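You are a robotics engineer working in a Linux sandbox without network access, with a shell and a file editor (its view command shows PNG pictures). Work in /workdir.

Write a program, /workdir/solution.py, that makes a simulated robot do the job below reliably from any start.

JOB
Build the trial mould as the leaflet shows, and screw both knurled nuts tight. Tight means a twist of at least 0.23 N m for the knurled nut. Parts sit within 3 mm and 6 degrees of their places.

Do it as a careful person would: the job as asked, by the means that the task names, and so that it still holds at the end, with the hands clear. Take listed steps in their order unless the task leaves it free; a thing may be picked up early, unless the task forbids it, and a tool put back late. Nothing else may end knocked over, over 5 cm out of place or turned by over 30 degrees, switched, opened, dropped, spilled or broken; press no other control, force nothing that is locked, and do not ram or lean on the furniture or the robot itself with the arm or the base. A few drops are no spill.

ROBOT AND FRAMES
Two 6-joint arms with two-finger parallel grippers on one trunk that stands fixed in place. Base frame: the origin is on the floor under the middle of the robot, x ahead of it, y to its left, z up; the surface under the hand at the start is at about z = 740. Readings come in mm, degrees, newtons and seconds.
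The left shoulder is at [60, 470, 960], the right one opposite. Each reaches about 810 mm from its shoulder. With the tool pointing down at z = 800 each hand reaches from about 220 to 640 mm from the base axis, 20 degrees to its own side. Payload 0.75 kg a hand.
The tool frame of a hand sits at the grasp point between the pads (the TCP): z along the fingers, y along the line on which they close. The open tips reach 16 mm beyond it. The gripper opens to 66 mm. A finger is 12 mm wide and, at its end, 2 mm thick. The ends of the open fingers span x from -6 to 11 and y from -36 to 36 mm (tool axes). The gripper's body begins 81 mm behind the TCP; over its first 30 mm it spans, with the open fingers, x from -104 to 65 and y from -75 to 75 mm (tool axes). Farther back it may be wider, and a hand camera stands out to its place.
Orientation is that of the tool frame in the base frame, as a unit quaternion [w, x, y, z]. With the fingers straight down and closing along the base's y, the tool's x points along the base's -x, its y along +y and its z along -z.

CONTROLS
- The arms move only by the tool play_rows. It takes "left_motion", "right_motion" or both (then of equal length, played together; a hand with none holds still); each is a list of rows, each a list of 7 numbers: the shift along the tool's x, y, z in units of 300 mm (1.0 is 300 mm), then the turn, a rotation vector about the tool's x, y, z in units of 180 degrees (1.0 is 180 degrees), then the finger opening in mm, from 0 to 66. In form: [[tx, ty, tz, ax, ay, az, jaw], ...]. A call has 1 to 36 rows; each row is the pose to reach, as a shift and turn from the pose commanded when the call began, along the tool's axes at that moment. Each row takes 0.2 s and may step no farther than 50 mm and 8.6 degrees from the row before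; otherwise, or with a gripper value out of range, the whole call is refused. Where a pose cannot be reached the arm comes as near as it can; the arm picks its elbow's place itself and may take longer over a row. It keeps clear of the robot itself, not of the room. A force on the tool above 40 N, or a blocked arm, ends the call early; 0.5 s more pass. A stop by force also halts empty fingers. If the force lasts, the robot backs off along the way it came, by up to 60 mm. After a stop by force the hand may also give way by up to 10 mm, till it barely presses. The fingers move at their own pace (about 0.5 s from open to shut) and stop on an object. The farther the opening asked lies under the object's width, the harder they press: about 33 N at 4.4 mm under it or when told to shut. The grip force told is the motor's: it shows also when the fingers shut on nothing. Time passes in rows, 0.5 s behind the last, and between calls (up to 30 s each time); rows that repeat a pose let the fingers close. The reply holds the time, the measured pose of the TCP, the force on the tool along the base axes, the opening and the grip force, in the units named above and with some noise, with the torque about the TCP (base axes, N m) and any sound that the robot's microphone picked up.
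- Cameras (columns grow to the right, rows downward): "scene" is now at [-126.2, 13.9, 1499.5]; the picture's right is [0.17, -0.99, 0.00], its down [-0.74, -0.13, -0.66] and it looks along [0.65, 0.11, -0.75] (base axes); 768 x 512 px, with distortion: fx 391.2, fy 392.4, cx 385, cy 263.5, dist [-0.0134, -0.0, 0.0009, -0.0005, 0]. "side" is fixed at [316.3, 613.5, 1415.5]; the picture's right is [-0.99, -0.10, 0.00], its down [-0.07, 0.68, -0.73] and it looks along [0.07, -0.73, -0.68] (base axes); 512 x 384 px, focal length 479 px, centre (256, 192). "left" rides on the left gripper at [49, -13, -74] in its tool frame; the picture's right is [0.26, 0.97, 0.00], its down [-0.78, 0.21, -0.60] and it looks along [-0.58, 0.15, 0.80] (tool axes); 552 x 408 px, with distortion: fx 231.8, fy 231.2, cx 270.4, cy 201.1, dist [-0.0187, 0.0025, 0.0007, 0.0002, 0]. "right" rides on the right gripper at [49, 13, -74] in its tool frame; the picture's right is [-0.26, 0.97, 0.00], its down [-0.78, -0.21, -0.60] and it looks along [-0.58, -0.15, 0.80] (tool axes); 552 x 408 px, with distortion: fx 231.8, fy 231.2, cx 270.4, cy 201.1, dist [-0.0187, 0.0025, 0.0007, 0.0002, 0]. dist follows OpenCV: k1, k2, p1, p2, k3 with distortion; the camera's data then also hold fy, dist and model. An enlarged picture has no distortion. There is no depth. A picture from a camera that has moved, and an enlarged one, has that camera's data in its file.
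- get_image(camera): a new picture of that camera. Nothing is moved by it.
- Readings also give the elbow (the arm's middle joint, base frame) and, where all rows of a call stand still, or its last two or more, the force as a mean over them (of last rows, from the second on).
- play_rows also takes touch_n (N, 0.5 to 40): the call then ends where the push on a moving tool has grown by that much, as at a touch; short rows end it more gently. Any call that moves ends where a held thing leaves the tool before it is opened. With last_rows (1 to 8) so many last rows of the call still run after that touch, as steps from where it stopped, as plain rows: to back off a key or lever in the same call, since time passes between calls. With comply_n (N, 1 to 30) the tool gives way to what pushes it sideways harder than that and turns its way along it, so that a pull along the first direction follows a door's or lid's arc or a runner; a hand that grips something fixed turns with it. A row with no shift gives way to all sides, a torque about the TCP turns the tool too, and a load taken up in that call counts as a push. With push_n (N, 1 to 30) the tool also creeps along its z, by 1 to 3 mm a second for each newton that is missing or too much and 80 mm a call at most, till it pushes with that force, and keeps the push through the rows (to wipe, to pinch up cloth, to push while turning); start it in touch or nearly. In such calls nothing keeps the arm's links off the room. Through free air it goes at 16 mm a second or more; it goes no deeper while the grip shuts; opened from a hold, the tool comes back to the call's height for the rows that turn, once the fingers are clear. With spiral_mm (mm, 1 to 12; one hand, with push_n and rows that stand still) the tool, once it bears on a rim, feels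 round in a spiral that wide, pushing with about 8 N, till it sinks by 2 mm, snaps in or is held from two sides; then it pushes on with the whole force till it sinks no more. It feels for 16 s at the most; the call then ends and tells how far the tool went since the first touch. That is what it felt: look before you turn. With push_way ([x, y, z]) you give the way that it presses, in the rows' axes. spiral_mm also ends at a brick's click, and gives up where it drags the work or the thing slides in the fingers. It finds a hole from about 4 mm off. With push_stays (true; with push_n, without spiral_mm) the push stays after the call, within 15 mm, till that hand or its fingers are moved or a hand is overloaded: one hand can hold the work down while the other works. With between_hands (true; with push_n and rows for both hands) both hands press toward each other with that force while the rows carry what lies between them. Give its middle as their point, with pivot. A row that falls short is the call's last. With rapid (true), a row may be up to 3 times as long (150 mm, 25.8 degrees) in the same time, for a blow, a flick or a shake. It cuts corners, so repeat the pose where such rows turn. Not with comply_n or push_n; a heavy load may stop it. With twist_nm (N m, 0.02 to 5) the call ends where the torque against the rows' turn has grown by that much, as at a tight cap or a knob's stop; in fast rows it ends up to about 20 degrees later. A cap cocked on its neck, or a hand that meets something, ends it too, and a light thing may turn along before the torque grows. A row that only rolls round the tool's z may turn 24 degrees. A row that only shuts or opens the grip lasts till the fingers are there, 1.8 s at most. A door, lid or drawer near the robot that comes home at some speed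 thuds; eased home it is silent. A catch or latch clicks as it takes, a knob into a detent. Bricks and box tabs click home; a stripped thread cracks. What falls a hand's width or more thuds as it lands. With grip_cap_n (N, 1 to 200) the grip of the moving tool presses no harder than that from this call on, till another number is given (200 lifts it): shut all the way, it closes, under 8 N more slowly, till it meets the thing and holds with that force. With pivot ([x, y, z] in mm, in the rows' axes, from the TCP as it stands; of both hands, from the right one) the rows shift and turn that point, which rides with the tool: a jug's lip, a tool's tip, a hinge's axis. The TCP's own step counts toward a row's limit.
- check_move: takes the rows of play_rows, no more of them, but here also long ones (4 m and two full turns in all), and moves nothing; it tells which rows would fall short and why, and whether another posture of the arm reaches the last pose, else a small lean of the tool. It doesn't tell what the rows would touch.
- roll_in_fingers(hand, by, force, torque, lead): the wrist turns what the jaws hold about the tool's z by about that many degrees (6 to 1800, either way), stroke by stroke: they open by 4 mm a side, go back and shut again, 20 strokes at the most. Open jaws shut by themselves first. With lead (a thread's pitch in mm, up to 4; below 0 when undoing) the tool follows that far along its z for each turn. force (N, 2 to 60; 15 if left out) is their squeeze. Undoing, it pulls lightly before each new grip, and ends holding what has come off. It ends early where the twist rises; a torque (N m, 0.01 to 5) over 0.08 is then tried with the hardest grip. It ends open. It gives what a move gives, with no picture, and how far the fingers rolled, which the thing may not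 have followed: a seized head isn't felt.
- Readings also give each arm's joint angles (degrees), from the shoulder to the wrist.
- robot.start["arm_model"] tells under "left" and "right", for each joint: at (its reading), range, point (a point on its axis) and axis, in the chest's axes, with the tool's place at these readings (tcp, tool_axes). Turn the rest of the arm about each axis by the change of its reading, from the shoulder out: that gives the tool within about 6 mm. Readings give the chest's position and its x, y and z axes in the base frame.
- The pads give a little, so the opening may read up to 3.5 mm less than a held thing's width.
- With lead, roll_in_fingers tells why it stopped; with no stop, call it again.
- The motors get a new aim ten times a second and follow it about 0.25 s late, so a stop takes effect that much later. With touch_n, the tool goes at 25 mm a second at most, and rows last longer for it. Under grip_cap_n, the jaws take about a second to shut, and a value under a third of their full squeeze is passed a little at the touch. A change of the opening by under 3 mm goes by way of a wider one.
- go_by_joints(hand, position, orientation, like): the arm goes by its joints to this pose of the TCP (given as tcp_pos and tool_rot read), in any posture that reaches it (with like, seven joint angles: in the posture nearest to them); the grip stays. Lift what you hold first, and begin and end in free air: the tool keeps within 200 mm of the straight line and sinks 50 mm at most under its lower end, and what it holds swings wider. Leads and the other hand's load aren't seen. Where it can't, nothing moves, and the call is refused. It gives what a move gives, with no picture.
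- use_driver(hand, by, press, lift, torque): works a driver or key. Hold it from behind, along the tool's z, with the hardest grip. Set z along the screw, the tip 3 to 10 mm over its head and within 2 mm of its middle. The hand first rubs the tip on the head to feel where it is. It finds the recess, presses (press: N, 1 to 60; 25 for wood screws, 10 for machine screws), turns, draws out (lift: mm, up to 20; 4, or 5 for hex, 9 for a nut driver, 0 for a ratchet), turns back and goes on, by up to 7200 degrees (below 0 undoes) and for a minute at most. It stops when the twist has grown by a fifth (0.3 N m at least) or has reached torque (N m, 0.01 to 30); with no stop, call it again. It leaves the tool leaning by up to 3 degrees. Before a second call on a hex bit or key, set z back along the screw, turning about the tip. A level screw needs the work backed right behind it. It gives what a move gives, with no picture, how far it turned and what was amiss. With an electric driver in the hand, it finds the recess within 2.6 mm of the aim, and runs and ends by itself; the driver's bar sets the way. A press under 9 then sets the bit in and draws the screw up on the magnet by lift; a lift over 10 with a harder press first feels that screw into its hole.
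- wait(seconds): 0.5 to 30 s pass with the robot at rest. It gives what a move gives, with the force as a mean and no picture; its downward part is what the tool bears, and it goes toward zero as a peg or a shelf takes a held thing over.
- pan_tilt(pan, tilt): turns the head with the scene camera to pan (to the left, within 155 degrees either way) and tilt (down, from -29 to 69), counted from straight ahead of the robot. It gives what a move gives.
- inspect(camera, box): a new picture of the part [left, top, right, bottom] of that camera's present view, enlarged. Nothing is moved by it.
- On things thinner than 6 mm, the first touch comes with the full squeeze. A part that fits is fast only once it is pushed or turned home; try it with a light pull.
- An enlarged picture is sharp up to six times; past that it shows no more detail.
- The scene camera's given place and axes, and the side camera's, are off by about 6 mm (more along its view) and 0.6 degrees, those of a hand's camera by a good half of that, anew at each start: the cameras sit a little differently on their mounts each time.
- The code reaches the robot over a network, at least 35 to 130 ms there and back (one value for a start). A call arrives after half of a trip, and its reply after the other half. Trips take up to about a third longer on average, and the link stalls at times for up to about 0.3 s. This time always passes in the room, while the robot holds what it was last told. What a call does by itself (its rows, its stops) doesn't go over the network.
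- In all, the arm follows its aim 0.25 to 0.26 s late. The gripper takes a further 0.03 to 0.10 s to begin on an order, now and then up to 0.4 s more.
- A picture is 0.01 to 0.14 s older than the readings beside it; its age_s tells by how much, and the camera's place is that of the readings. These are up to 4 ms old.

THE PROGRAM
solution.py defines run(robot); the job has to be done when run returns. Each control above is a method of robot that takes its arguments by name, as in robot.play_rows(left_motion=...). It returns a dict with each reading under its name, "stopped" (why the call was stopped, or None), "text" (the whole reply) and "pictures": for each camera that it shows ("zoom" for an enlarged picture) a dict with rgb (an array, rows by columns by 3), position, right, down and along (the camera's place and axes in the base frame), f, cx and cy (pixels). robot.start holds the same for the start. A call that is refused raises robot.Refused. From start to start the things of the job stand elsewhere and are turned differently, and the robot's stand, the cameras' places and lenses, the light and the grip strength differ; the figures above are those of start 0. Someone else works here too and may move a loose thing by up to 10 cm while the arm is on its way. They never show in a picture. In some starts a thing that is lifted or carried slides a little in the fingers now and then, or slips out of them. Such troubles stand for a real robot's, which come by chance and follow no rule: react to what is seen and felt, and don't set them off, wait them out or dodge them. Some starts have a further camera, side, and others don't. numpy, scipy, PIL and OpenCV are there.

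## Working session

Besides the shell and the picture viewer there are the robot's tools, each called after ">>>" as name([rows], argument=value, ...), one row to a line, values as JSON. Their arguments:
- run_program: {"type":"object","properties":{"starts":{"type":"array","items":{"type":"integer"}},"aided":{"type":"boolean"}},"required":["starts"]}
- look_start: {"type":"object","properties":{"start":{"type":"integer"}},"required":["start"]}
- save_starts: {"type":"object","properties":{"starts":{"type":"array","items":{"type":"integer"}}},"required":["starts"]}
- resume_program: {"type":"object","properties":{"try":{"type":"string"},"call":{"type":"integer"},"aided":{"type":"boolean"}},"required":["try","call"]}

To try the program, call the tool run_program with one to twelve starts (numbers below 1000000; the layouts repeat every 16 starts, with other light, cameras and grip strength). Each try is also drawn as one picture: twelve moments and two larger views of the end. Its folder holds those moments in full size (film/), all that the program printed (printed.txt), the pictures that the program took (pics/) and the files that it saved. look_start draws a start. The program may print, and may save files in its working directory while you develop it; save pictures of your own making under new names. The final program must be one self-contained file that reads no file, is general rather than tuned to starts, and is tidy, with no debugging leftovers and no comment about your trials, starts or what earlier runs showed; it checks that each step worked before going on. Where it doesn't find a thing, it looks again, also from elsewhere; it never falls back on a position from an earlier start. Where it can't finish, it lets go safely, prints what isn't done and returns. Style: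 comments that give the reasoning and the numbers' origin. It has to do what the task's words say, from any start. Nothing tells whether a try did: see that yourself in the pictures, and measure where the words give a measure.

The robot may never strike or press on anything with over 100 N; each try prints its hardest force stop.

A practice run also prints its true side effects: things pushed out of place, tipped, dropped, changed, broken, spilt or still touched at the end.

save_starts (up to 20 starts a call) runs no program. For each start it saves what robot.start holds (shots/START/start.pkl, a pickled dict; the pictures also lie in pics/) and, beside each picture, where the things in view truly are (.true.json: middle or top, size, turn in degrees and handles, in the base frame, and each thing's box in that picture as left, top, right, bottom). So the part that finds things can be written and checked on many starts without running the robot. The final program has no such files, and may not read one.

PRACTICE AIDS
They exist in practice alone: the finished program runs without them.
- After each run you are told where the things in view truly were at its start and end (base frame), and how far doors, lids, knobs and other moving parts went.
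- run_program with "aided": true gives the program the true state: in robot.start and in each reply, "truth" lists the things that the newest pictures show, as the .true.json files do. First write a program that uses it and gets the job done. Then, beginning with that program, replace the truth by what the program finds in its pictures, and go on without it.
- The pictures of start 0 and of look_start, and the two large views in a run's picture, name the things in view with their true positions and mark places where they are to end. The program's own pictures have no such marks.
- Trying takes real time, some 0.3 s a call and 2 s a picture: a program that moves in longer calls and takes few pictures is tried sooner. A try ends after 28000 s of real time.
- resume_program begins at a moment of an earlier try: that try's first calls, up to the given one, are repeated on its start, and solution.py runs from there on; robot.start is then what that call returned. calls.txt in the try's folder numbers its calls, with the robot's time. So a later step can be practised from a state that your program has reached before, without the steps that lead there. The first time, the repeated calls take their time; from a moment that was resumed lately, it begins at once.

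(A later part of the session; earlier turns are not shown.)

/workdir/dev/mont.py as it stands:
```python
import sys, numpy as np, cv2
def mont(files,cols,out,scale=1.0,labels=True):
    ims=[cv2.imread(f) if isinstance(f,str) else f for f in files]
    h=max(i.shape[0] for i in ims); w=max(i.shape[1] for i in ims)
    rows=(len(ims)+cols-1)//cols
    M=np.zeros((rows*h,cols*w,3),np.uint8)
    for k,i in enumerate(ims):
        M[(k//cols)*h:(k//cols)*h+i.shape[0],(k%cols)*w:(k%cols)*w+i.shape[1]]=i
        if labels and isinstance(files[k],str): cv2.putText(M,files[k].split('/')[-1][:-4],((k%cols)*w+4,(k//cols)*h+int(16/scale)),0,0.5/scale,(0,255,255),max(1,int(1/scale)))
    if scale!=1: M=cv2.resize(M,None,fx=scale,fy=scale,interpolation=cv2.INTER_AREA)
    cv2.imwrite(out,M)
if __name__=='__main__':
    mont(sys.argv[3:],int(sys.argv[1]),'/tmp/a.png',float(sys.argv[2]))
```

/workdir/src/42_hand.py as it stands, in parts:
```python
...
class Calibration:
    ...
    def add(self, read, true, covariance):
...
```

```bash
cd /workdir; awk '/FIT left ejector/{f=1} f' runs/015_start1/log.txt | grep -v "^  File\|^    [a-z~^]" | sed 's/ sag \[[^]]*\]//; s/follow //' | cut -c1-200 | awk 'NR<24 || /FIT|PICK|look/ || $1>190'
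```

```text
  60 FIT left ejector
  61     l 12 to [445. 164. 874.] miss [-3.2  4.8 -9.   1.2  0.7 -0.2] F [-5.   4.3 -1. ] w 49.8
  62   look l innov [ 0.1  0.2  0.2 -0.2  0.1 -0.1] grip [ 1.   0.  -1.3 -0.5 -0.9 -0.2] cavi0.88/252 core0.89/244 base0.61/195 rise0.86/100 inse0.71/41 nut0.75/20 bush0.74/30 spri0.81/16 spru0.66/36 
  63     l 6 to [449. 158. 838.] miss [ 0.8  0.1 -3.2  0.2  0.   0.2] F [ 1.6 -0.9  2. ] w 49.8
  64     l 6 to [446. 159. 839.] miss [-1.6  0.8 -2.5  0.1  0.2  0.1] F [-2.2  2.5  0.3] w 49.8
  65     l 6 to [448. 160. 840.] miss [-0.2  1.1 -1.2  0.4  0.2  0.1] F [-1.4  1.1  0.8] w 49.8
  66   look l innov [ 0.2 -0.3 -0.5 -0.  -0.  -0. ] grip [ 0.  -0.  -0.1 -0.   0.   0. ] cavi0.90/312 core0.86/140 base0.71/248 rise0.85/68 inse0.71/38 nut0.76/16 bush0.82/34 spru0.74/15 held 0.82/410
  67     l 6 to [448. 159. 804.] miss [-0.1 -0.2 -1.3  0.1  0.3 -0.3] F [-1.1  0.3  1.3] w 49.8
  68   look l innov [-0.2 -0.1 -0.4 -0.  -0.   0.1] grip [-0.  0.  0.  0. -0. -0.] cavi0.90/262 core0.82/39 base0.61/401 rise0.88/68 inse0.70/44 nut0.73/24 bush0.75/37 held 0.80/410 0.4s
  69     l 5 to [448. 159. 793.] miss [ 0.3 -0.1  0.7 -0.2 -0.   0. ] F [ 0.  -0.5  2. ] w 49.8
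  70     l 1 to [448. 159. 789.] miss [ 0.1  0.1  0.   0.  -0.  -0.1] F [-1.3  0.9  0.9] w 49.8
  71     l 3 to [447. 160. 780.] miss [-0.7  0.5 -3.5  0.2  0.3  0.1] F [-1.5  1.7  1.7] w 49.8
  72     jaw 57.8 -> 57.6 0.0 moved [-0.9  0.5  0.   0.2  0.3  0. ]
  73     l 5 to [446. 160. 814.] miss [ 0.3 -0.5 -1.  -0.   0.  -0.1] F [ 1.  -0.2 -3.8] w 57.6
  74   look l innov [ 0.3  0.2 -0.6  0.1 -0.   0. ] grip  cavi0.90/278 core0.84/78 base0.65/566 ejec0.55/291 rise0.85/78 inse0.72/65 nut0.74/47 bush0.85/36  0.5s
  74 PICK left spring tilt 0 at [394.8  89.  766.5]
  75     l 10 to [392.  92. 789.] miss [ 1.6  0.3 -1.3 -0.  -0.  -0. ] F [ 1.  -0.4  2.8] w 25.1
  76   look l innov [-0.1 -0.   0.3 -0.1  0.6 -0.1] grip  base0.64/313 ejec0.43/46 rise0.81/185 bloc0.83/106 nut0.61/98 nut0.57/44 spri0.84/68 spru0.60/217  0.4s
  77     l 6 to [390.  91. 778.] miss [-0.8 -0.4  0.   0.   0.1  0. ] F [0.4 0.9 2.3] w 25.1
  78     l 4 to [389.  91. 766.] miss [-0.5 -0.1  0.2  0.  -0.   0. ] F [ 0.4 -1.1  1.4] w 25.1
  79     jaw 2.1999999999999993 -> 13.8 33.7 moved [ 0.1 -0.1 -0.4 -0.1  0.  -0. ]
  80     l 5 to [390.  89. 792.] miss [ 0.8 -1.9  1.9 -0.5 -0.3  0. ] F [ 3.  -2.9 -4.6] w 13.8
  80 FIT left spring
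  82   look l innov [-0.4 -0.1 -0.4  0.1 -0.3  0.1] grip [ 0.  -0.  -0.1  0.1 -0.9 -0. ] cavi0.91/272 core0.90/333 base0.72/275 ejec0.75/197 rise0.82/88 ring0.87/88 bloc0.87/25 nut0.82/48 spri0.70/15 
  85   look l innov [-0.   0.1  0.2  0.  -0.1  0. ] grip [ 0.1 -0.  -0.2  0.1 -0.3 -0. ] cavi0.91/313 core0.91/289 base0.70/321 ejec0.64/194 rise0.81/89 ring0.83/99 nut0.85/43 spri0.77/17 spru0.71/104
  92   look l innov [ 0.3 -0.3 -0.2 -0.1  0.  -0.1] grip [-0.  -0.1 -0.1  0.  -0.1  0. ] cavi0.89/281 core0.88/169 base0.70/421 ejec0.56/214 rise0.78/107 ring0.77/82 nut0.82/43 spri0.76/14 spru0.74/11
  98   look l innov [-0.2  0.1 -0.1  0.1  0.   0.1] grip  cavi0.90/312 core0.88/220 base0.67/451 ejec0.54/218 rise0.78/99 ring0.82/55 bush0.79/34 spri0.70/60 spru0.68/67  0.5s
  98 PICK right spring tilt 0 at [ 300.  -157.7  766.5]
 101   look r innov [ 3.5 -3.2  2.6  4.1  2.4 -2.4] grip  core0.84/284 rise0.85/102 ring0.81/88 bloc0.78/38 inse0.65/101 inse0.68/103 nut0.86/55 nut0.82/46 bush0.77/17 spru0.74/82  0.9s
 103   look r innov [-0.2 -2.2  1.2 -0.1 -0.3 -0. ] grip  rise0.83/273 inse0.65/101 spri0.81/70  0.3s
 112 PICK left spring tilt 0 at [261.5 -44.  766.5]
 115   look l innov [ 0.8  0.1  0.3 -0.1  0.2 -0.1] grip  core0.88/409 base0.61/50 ring0.80/87 bloc0.54/101 inse0.72/64 nut0.55/55 spri0.81/69 spru0.62/149  0.5s
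 121 FIT left spring
 123   look l innov [-0.1 -0.2  0.4  0.1 -0.1  0.2] grip [ 0.6  0.1 -0.2  0.1  0.8 -0. ] cavi0.90/249 core0.90/252 base0.68/258 ejec0.75/184 rise0.88/49 ring0.86/91 bloc0.78/58 nut0.80/55 spri0.68/46 
 126   look l innov [-0.  -0.1 -0.3 -0.  -0.1 -0.1] grip [-0.  -0.   0.   0.1 -0.1  0. ] cavi0.89/280 core0.88/148 base0.70/282 ejec0.65/181 rise0.88/31 ring0.83/91 bloc0.82/34 nut0.77/66 spri0.71/58 
 128   look l innov [-0.2 -0.   0.1 -0.1  0.   0.1] grip [ 0.  -0.  -0.   0.1  0.   0. ] cavi0.89/307 core0.90/13 base0.72/302 ejec0.55/174 rise0.91/39 ring0.92/39 bloc0.80/25 nut0.81/73 spri0.59/68 s
 134   look l innov [ 0.2 -0.2 -0.5  0.  -0.   0.1] grip  cavi0.89/304 core0.85/62 base0.69/319 ejec0.53/180 rise0.90/37 ring0.80/60 nut0.71/63 spri0.69/61 spri0.62/56 spru0.72/127  0.5s
 134 PICK left riser tilt 0 at [340.1 174.8 775.5]
 136   look l innov [ 0.2 -0.1  0.4 -0.   0.1 -0.2] grip  cavi0.91/99 core0.87/41 base0.61/345 ejec0.40/32 rise0.83/200 bloc0.77/93 inse0.67/58 inse0.73/79 nut0.84/23 nut0.63/41 bush0.83/58 bush0.69/3
 142 FIT left riser
 144   look l innov [-0.3  0.2 -0.4  0.1  0.1  0.1] grip [-0.8  0.   0.5 -0.1  0.2 -0. ] cavi0.91/158 core0.88/162 base0.77/239 ejec0.80/32 inse0.69/52 nut0.63/34 bush0.77/28 held 0.77/206 0.4s
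 147   look l innov [-0.1  0.2  0.2  0.  -0.1 -0.1] grip [-0.   0.   0.1  0.   0.  -0. ] cavi0.90/162 core0.88/166 base0.74/255 ejec0.68/38 inse0.71/51 nut0.66/36 bush0.76/28 held 0.79/205 0.4s
 149   look l innov [ 0.1 -0.2 -0.  -0.  -0.  -0. ] grip [-0.   0.   0.  -0.1 -0.  -0. ] cavi0.90/166 core0.88/161 base0.75/248 ejec0.74/39 inse0.72/52 nut0.68/35 bush0.77/28 held 0.79/205 0.5s
 155   look l innov [ 0.1 -0.3 -0.5  0.  -0.   0.1] grip  cavi0.88/217 core0.84/35 base0.65/496 ejec0.63/133 rise0.79/177 bloc0.87/17 inse0.68/59 nut0.70/40 bush0.74/29 spri0.65/50  0.4s
 155 PICK right riser tilt 35 at [ 347.4 -217.9  774.5]
 158   look r innov [ 0.7  0.5  0.8 -0.   0.   0.2] grip  rise0.85/168 inse0.72/35  0.1s
 168 PICK left riser tilt 0 at [343.9 121.5 775.5]
 172   look l innov [-0.2  0.1  0.6  0.2  0.4  0. ] grip  core0.90/285 base0.63/214 ejec0.62/72 rise0.68/204 ring0.76/56 bloc0.72/93 nut0.76/15 nut0.70/29 bush0.72/135 spru0.74/55  0.5s
 178 FIT left riser
 180   look l innov [ 0.1 -0.  -1.4 -0.1 -0.1 -0.1] grip [-0.4  0.  -0.4 -0.  -0.3  0. ] cavi0.90/173 core0.92/213 base0.80/176 ejec0.78/104 ring0.91/55 bloc0.80/81 inse0.72/46 nut0.79/57 nut0.68/20 b
 182   look l innov [-0.   0.1 -0.2  0.  -0.1 -0. ] grip [ 0. -0. -0. -0. -0.  0.] cavi0.90/181 core0.92/194 base0.80/171 ejec0.76/108 ring0.90/51 bloc0.83/76 inse0.71/44 nut0.81/64 nut0.78/21 bush0.8
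 188   look l innov [-0.2 -0.   0.1 -0.   0.1  0. ] grip [-0. -0.  0.  0. -0.  0.] cavi0.89/183 core0.92/193 base0.79/171 ejec0.76/108 ring0.90/47 bloc0.82/74 inse0.71/42 nut0.80/63 nut0.84/20 bush0.8
 191     l 3 to [463. 111. 789.] miss [ 0.3  0.1  3.2 -0.1 -0.1  0. ] F [ 1.8 -1.  11. ] w 56.1
 192     jaw 64.1 -> 63.9 0.0 moved [-1.9  0.5 -5.9  0.3  0.5  0. ]
 193     l 5 to [460. 111. 816.] miss [-0.8  0.2 -1.9  0.3  0.4  0.1] F [ 1.5 -0.7 -3.3] w 63.9
 194   look l innov [ 0.2  0.  -0.2 -0.  -0.1 -0. ] grip  cavi0.89/227 core0.90/51 base0.72/351 ejec0.56/144 rise0.68/172 bloc0.82/23 inse0.70/73 nut0.78/52 bush0.79/39 spri0.60/65 spri0.58/85 spru0.7
 194 PICK left core tilt 0 at [279.6  47.2 759.5]
 195     l 16 to [277.  50. 786.] miss [ 2.2 -0.3  1.  -0.1  0.   0.2] F [ 0.5 -0.4  3.6] w 63.9
 196   look l innov [ 0.3  0.1  0.   0.   0.4 -0. ] grip  core0.92/399 base0.78/52 ring0.81/109 bloc0.77/112 inse0.83/17 nut0.74/26 spru0.69/151  0.4s
 197     l 6 to [274.  49. 775.] miss [ 0.7 -0.6 -0.5  0.3  0.1 -0. ] F [ 0.6 -0.2  2. ] w 63.9
 198     l 5 to [274.  50. 757.] miss [-0.5  0.8  0.7 -0.1 -0.1 -0.1] F [ 0.4 -1.   2.2] w 63.9
 199     jaw 44 -> 55.7 32.8 moved [-0.2  0.1 -0.2 -0.1  0.1 -0. ]
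 200     l 5 to [273.  49. 783.] miss [-0.1 -1.6  0.8 -0.4 -0.  -0.1] F [ 1.1 -2.5 -8.2] w 55.7
 200 FIT left core
 201     l 14 to [450. 163. 882.] miss [ 1.9  3.4 -0.7  0.1 -0.   0.2] F [ 1.5 -0.9 -0.3] w 55.7
 202   look l innov [-0.5 -0.  -0.4  0.1 -0.3  0.1] grip [ 0.  -0.1 -0.5  0.3 -0.3 -0.1] cavi0.88/143 inse0.72/43 nut0.65/23 bush0.76/31 spru0.70/62 held 0.86/439 0.4s
 203     l 6 to [449. 159. 876.] miss [-0.1 -0.6  1.7 -0.  -0.3  0.2] F [ 0.2 -0.5  0.4] w 55.7
 204   look l innov [ 0.1  0.  -0.   0.  -0.  -0.1] grip [ 0.  -0.   0.   0.1  0.  -0. ] cavi0.89/152 inse0.74/47 nut0.74/26 bush0.78/31 spru0.70/62 held 0.86/439 0.4s
 205     l 6 to [448. 159. 873.] miss [-0.7 -0.1  0.1 -0.1  0.2 -0.1] F [ 1.  -0.6 -1.5] w 55.7
 206     l 6 to [448. 160. 873.] miss [-0.8  0.8 -0.4  0.3  0.2 -0.1] F [-0.4  1.4 -0.4] w 55.7
 207     l 6 to [448. 158. 873.] miss [-0.7 -1.   0.2 -0.  -0.   0.1] F [1.3 0.  0. ] w 55.7
 208     l 6 to [448. 158. 873.] miss [-0.4 -0.9  0.4 -0.2 -0.2  0.1] F [1.3 0.1 0.2] w 55.7
 209   look l innov [-0.1  0.2  0.   0.1  0.   0. ] grip [ 0. -0. -0.  0.  0.  0.] cavi0.89/158 inse0.72/46 nut0.71/29 bush0.77/31 spru0.69/61 held 0.86/439 0.3s
 210     l 6 to [449. 159. 860.] miss [ 0.3  0.2  0.2 -0.  -0.   0. ] F [ 0.4 -0.6  0.6] w 55.7
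 211 play_rows {} STOP stopped in row 11 (left hand): the force on the tool passed its limit at 42 N (the readings are from after the stop); the commanded pose is now the measured one | left joints al
 211     l 11 to [450. 157. 849.] miss [ 0.7 -2.  41.7 -1.  -0.7  0.1] F [-1.9  0.7  0.5] w 55.7
 211 Traceback (most recent call last):
    _run(SPY[0])
    Job(robot).build()
                                             ~^^^^^^^^^^^^^^^^^^^^
    _save(self, 's%04d.z' % (len(REC) + OFFSET)); return old(self)
                                                         ~~~^^^^^^
                                             ~^^^^^^^^^^^^^^^^^^^^
                                             ~^^^^^^^^^^^^^^^^^^^^
<run_path>.Trouble: the left arm was stopped: stopped in row 11 (left hand): the force on the tool passed its limit at 42 N (the readings are from after the stop); the commanded pose is now the measur
```

```bash
cd /workdir; grep -v "^  File\|^    [a-z~^]\|^    *[~^p]" runs/015_start2/log.txt | cut -c1-220 | tail -34
```

```text
  38     follow r 6 to [ 565. -263.  777.] miss [-0.1  1.2 -0.  -0.1 -0.2  0.3] sag [-0.16  1.23  0.69 -0.08 -0.05 -0.06] F [0.7 0.2 2.2] w 38.0
  39     follow r 4 to [ 566. -263.  765.] miss [ 0.4  0.2  0.9  0.1 -0.2 -0. ] sag [-0.07  1.22  0.71 -0.16 -0.12 -0.08] F [2.1 0.4 1.6] w 38.0
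  40     jaw 15.600000000000001 -> 26.4 27.6 moved [-0.3  0.  -0.7 -0.   0.1 -0.1]
  41     follow r 5 to [ 565. -263.  788.] miss [-0.9 -0.2 -0.6 -0.2  0.5  0. ] sag [-0.08  1.22  0.8  -0.14 -0.19 -0.09] F [ 1.  -0.2 -5.3] w 26.4
  42     follow r 10 to [ 397. -200.  781.] miss [ 0.2  3.1  1.7  0.4 -0.3 -0.4] sag [-0.08  1.46  0.42 -0.11  0.4  -0.15] F [0.5 1.6 1.3] w 26.4
  43     follow r 3 to [ 399. -199.  770.] miss [ 1.6  0.8  0.   0.3 -0.6  0.2] sag [-0.01  1.42  0.38 -0.04  0.34 -0.  ] F [0.5 0.3 1.2] w 26.4
  44     follow r 3 to [ 399. -199.  764.] miss [ 0.  -0.1 -0.2 -0.  -0.  -0.1] sag [-0.08  1.16  0.77 -0.14 -0.19 -0.09] F [-2.3 -2.2  2.5] w 26.4
  45     jaw 37.6 -> 37.5 0.1 moved [-0.3  0.1  0.   0.   0.1 -0.1]
  46     follow r 3 to [ 399. -198.  787.] miss [ 0.8  1.1  1.8  0.3 -0.1  0. ] sag [-0.08  1.16  0.77 -0.14 -0.19 -0.09] F [-0.4  0.3 -3.7] w 37.5
  46 TOW base 26 steps to [ 510.2 -226.9] 85
  47     follow r 12 to [537. -74. 880.] miss [-0.8  1.5  2.2 -0.   0.1  0.2] sag [-0.08  1.16  0.77 -0.14 -0.19 -0.09] F [1.2 2.  2.1] w 30.5
  48   look r innov [-1.   0.3 -0.7 -0.   0.1 -0. ] grip  core0.89/205 base0.52/457 rise0.88/29 spru0.64/122  0.4s
  49     follow r 6 to [539. -77. 803.] miss [ 0.2 -1.5 -1.4  0.1 -0.  -0.1] sag [-0.04  1.17  0.61 -0.14 -0.01 -0.08] F [1.2 1.8 1.4] w 30.5
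  50     follow r 6 to [536. -76. 801.] miss [-3.  -0.5 -3.9 -0.4  0.5  0.2] sag [-0.11  1.13  0.87 -0.03 -0.27 -0.19] F [-3.2 -1.7  2.4] w 30.5
  51     follow r 6 to [535. -76. 802.] miss [-3.5 -0.5 -2.6 -0.4  0.6 -0.2] sag [-0.05  1.21  1.03 -0.04 -0.2  -0.23] F [-6.5 -4.2  1.4] w 30.5
  52     follow r 6 to [541. -74. 806.] miss [ 2.   1.5  1.3  0.1 -0.2 -0. ] sag [ 0.05  1.21  1.19 -0.12 -0.01  0.02] F [-1.9 -0.7  2. ] w 30.5
  53     follow r 6 to [541. -75. 807.] miss [ 2.3  0.6  2.8  0.2 -0.3  0. ] sag [ 0.06  1.37  0.77 -0.19  0.15  0.09] F [1.6 2.2 3.3] w 30.5
  54     follow r 6 to [538. -77. 803.] miss [-1.  -1.4 -1.3 -0.1  0.1 -0.1] sag [-0.    1.38  0.51 -0.15  0.24 -0.  ] F [-1.8 -0.8  2.2] w 30.5
  55     follow r 4 to [539. -76. 785.] miss [ 1.2  0.4  0.6 -0.  -0.1 -0.3] sag [-0.02  1.31  0.77 -0.13  0.12  0.03] F [ 0.  -1.1  2.6] w 30.5
  56     jaw 0 -> 10.0 27.8 moved [-0.3  0.1 -0.4 -0.1  0.1  0.1]
  57     follow r 3 to [532. -81. 785.] miss [-2.3  9.4  0.3  0.9 -0.7  0.6] sag [-0.01  1.35  0.66 -0.24  0.15  0.18] F [12.9 14.  -6.6] w 10.0
  58     follow r 5 to [521. -92. 785.] miss [-8.8 13.6  0.7  0.2 -0.   1.3] sag [ 0.6   1.54  0.51  0.17 -0.79  0.01] F [10.7 14.9 -7.7] w 10.0
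  59     follow r 6 to [ 516. -110.  786.] miss [-9.8 11.8  1.   0.1  0.3  1.4] sag [ 1.83  1.66  0.21  0.2  -0.73  0.19] F [ 7.4 15.  -6.4] w 10.0
  60     follow r 6 to [ 515. -127.  786.] miss [-6.6  9.3  1.5 -0.   0.3  0.8] sag [ 2.98  1.54  0.21  0.47 -0.47  0.11] F [ 5.5 17.2 -5. ] w 10.0
  61     follow r 5 to [ 516. -148.  787.] miss [-1.7  3.6  1.9  0.3 -0.   0.9] sag [ 3.9   1.48  0.    0.4  -0.04  0.47] F [ 4.7 14.4 -6.3] w 9.8
  62     follow r 4 to [ 514. -168.  787.] miss [ 1.4 -0.7  2.2  0.4 -0.2 -0.6] sag [ 4.09  1.35 -0.03  1.16  0.01 -0.58] F [ 1.  14.1 -2. ] w 9.9
  63 play_rows {} STOP stopped in row 4 (right hand): the held thing left the tool; the commanded pose is now the measured one | right joints allow a turn about the tool's z of: [190.0, -160.0] / stopped in row 4 (right 
  63     follow r 4 to [ 527. -218.  783.] miss [ 18.3 -35.5  -1.2  -0.9   0.   -3.3] sag [ 3.99  1.13  0.1   1.18 -0.24 -0.18] F [ 0.5  1.2 -0.1] w 0.0
  63 Traceback (most recent call last):
    _run(SPY[0])
    Job(robot).build()
    _save(self, 's%04d.z' % (len(REC) + OFFSET)); return old(self)
<run_path>.Trouble: the right arm was stopped: stopped in row 4 (right hand): the held thing left the tool; the commanded pose is now the measured one
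```

```bash
cd /workdir; python - <<'E'
import pickle,numpy as np
start,rec,*m=pickle.load(open('runs/015_start1/rec.pkl','rb'))
for i in (201,203,208,209,210):
    n,k,r=rec[i]
    print(i,n,[t for t in r.get('truth',[]) if 'core' in str(t) or 'base' in str(t)])
print(rec[210][2]['text'][-600:])
start,rec,*m=pickle.load(open('runs/015_start2/rec.pkl','rb'))
for i in range(55,63):
    r=rec[i][2]; w,x,y,z=r['right_tool_rot']; print(i,np.degrees(2*np.arctan2(-x,y)).round(), r['right_gripper_width'],r['right_gripper_force'],[ (t['middle'],t.get('turn')) for t in r.get('truth',[]) if 'base' in str(t)])
E
python dev/mont.py 2 0.6 runs/015_start1/v0209.jpg runs/015_start1/v0188.jpg runs/015_start1/v0128.jpg runs/015_start1/v0068.jpg
```

```text
201 get_image [{'name': 'mould base plate', 'centre': [446.0, 164.0, 796.0], 'size': [176.0, 84.0, 111.0], 'yaw': -73.0, 'tilt': 0, 'foot_top_z': [740.0, 851.0]}, {'name': 'core plate', 'centre': [449.0, 167.0, 872.0], 'size': [128.0, 56.0, 18.0], 'yaw': -73.0, 'tilt': 0, 'foot_top_z': [863.0, 881.0]}]
203 get_image [{'name': 'mould base plate', 'centre': [446.0, 164.0, 796.0], 'size': [176.0, 84.0, 111.0], 'yaw': -73.0, 'tilt': 0, 'foot_top_z': [740.0, 851.0]}, {'name': 'core plate', 'centre': [448.0, 163.0, 865.0], 'size': [128.0, 56.0, 18.0], 'yaw': -73.0, 'tilt': 0, 'foot_top_z': [856.0, 875.0]}]
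208 get_image [{'name': 'mould base plate', 'centre': [446.0, 164.0, 796.0], 'size': [176.0, 84.0, 111.0], 'yaw': -73.0, 'tilt': 0, 'foot_top_z': [740.0, 851.0]}, {'name': 'core plate', 'centre': [448.0, 163.0, 863.0], 'size': [128.0, 56.0, 18.0], 'yaw': -73.0, 'tilt': 0, 'foot_top_z': [854.0, 873.0]}]
209 play_rows [{'name': 'mould base plate', 'centre': [446.0, 164.0, 796.0], 'size': [176.0, 84.0, 111.0], 'yaw': -73.0, 'tilt': 0, 'foot_top_z': [740.0, 851.0]}, {'name': 'core plate', 'centre': [448.0, 163.0, 850.0], 'size': [128.0, 56.0, 18.0], 'yaw': -73.0, 'tilt': 0, 'foot_top_z': [841.0, 859.0]}]
210 play_rows [{'name': 'mould base plate', 'centre': [446.0, 164.0, 796.0], 'size': [176.0, 84.0, 111.0], 'yaw': -73.0, 'tilt': 0, 'foot_top_z': [740.0, 851.0]}, {'name': 'core plate', 'centre': [448.0, 163.0, 843.0], 'size': [128.0, 56.0, 18.0], 'yaw': -73.0, 'tilt': 0, 'foot_top_z': [834.0, 852.0]}]
 -0.7, 0.7]
right_wrist_torque: [-0.03, 0.0, 0.02]
right_gripper_width: 66.0
right_gripper_force: 0.0
right_joint angles: [-10.9, -31.8, 0.0, 118.5, -4.3, 93.6, -11.5]
right_elbow: [-45.7, -450.6, 1247.5]
left joints allow a turn about the tool's z of: [140.0, -210.0]
chest position: [0.0, 0.0, 959.8]
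chest axes: [[1.0, -0.0001, 0.0], [0.0001, 1.0, 0.0], [0.0, 0.0, 1.0]]
head pan, tilt: [-0.1, 50.0]
stops so far: 1, the hardest at 42 N
stopped in row 11 (left hand): the force on the tool passed its limit at 42 N (the readings are from after the stop); the commanded pose is now the measured oneTraceback (most recent call last):
  File "<stdin>", line 9, in <module>
KeyError: 'middle'
```

View /tmp/a.png

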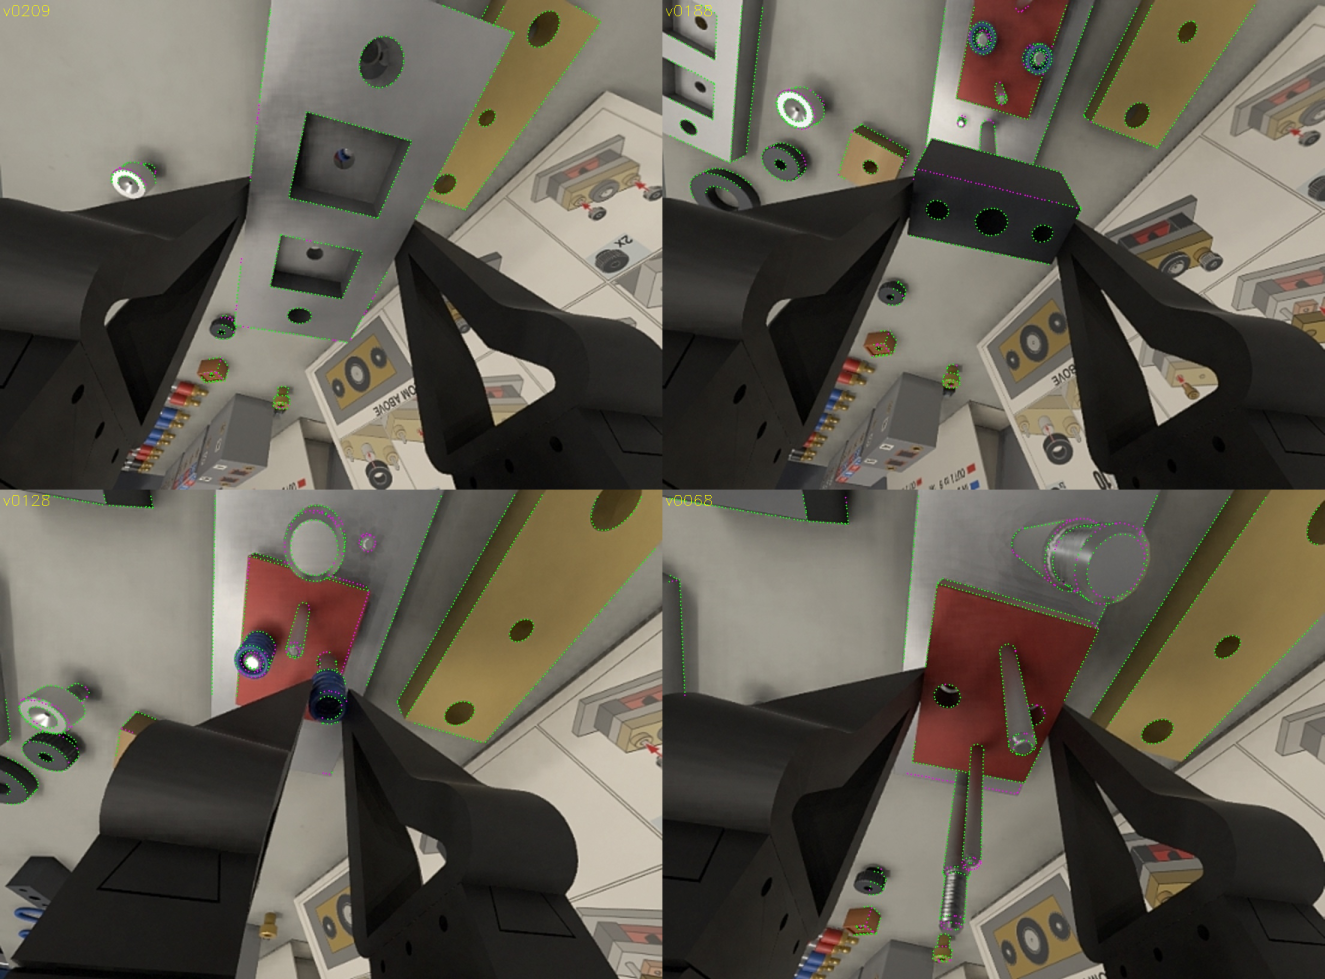

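```bash
cd /workdir; python - <<'E'
import pickle,numpy as np
start,rec,*m=pickle.load(open('runs/015_start1/rec.pkl','rb'))
seen={}
for n,k,r in rec:
    for t in r.get('truth',[]): seen.setdefault(t['name'],set()).add((tuple(t['size']),tuple(t['foot_top_z'])))
for k,v in seen.items(): print(k,sorted(v,key=lambda a:a[1])[:6])
start,rec,*m=pickle.load(open('runs/015_start2/rec.pkl','rb'))
for i in range(55,63):
    r=rec[i][2]; w,x,y,z=r['right_tool_rot']; print(i,np.degrees(2*np.arctan2(-x,y)).round(), r['right_gripper_width'],r['right_gripper_force'],[ (t['centre'],t.get('yaw')) for t in r.get('truth',[]) if 'base' in str(t)])
E
ls runs/015_start1/*.jpg | tr '\n' ' ' | sed 's/runs.015_start1.//g'; python dev/mont.py 1 1.2 runs/015_start1/v0074.jpg
```

```text
mould base plate [((176.0, 84.0, 111.0), (740.0, 851.0))]
ejector plate [((70.0, 50.0, 60.0), (740.0, 799.0)), ((70.0, 50.0, 60.0), (740.0, 800.0)), ((70.0, 50.0, 60.0), (756.0, 815.0)), ((70.0, 50.0, 60.0), (761.0, 822.0)), ((70.0, 50.0, 60.0), (769.0, 829.0)), ((70.0, 50.0, 60.0), (770.0, 831.0))]
core plate [((128.0, 56.0, 18.0), (740.0, 758.0)), ((128.0, 56.0, 18.0), (744.0, 764.0)), ((128.0, 56.0, 18.0), (753.0, 772.0)), ((128.0, 56.0, 18.0), (765.0, 785.0)), ((128.0, 56.0, 18.0), (767.0, 785.0)), ((128.0, 56.0, 18.0), (834.0, 852.0))]
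cavity plate [((128.0, 56.0, 20.0), (740.0, 760.0))]
riser block [((26.0, 56.0, 32.0), (740.0, 772.0)), ((26.0, 56.0, 32.0), (740.0, 773.0)), ((26.0, 56.0, 32.0), (744.0, 776.0)), ((26.0, 56.0, 32.0), (756.0, 788.0)), ((26.0, 56.0, 32.0), (758.0, 790.0)), ((26.0, 56.0, 32.0), (758.0, 791.0))]
return spring [((15.0, 14.0, 19.0), (740.0, 759.0)), ((15.0, 14.0, 19.0), (740.0, 760.0)), ((15.0, 14.0, 19.0), (743.0, 762.0)), ((15.0, 14.0, 19.0), (750.0, 770.0)), ((15.0, 14.0, 19.0), (765.0, 784.0)), ((15.0, 14.0, 19.0), (766.0, 786.0))]
copper insert [((26.0, 30.0, 20.0), (740.0, 760.0))]
guide bush [((24.0, 24.0, 26.0), (740.0, 766.0)), ((24.0, 24.0, 26.0), (743.0, 770.0)), ((24.0, 24.0, 26.0), (756.0, 782.0)), ((24.0, 24.0, 26.0), (766.0, 792.0))]
sprue bush [((24.0, 24.0, 30.0), (740.0, 770.0))]
locating ring [((50.0, 50.0, 11.0), (740.0, 751.0))]
knurled nut [((28.0, 28.0, 17.0), (740.0, 757.0))]
55 50.0 10.0 27.8 [([540.0, -25.0, 796.0], -90.0)]
56 49.0 10.0 27.7 [([536.0, -30.0, 796.0], -93.0)]
57 48.0 10.0 28.3 [([529.0, -41.0, 796.0], -96.0)]
58 46.0 10.0 27.8 [([525.0, -57.0, 796.0], -97.0)]
59 44.0 10.0 28.2 [([524.0, -75.0, 796.0], -96.0)]
60 43.0 9.8 28.0 [([524.0, -95.0, 796.0], -94.0)]
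61 41.0 9.9 27.9 [([525.0, -113.0, 796.0], -93.0)]
62 37.0 0.0 19.4 [([524.0, -124.0, 796.0], -93.0)]
v0010.jpg v0012.jpg v0023.jpg v0036.jpg v0054.jpg v0056.jpg v0062.jpg v0066.jpg v0068.jpg v0074.jpg v0076.jpg v0082.jpg v0085.jpg v0092.jpg v0098.jpg v0101.jpg v0103.jpg v0115.jpg v0123.jpg v0126.jpg v0128.jpg v0134.jpg v0136.jpg v0144.jpg v0147.jpg v0149.jpg v0155.jpg v0158.jpg v0172.jpg v0180.jpg v0182.jpg v0188.jpg v0194.jpg v0196.jpg v0202.jpg v0204.jpg v0209.jpg 
```

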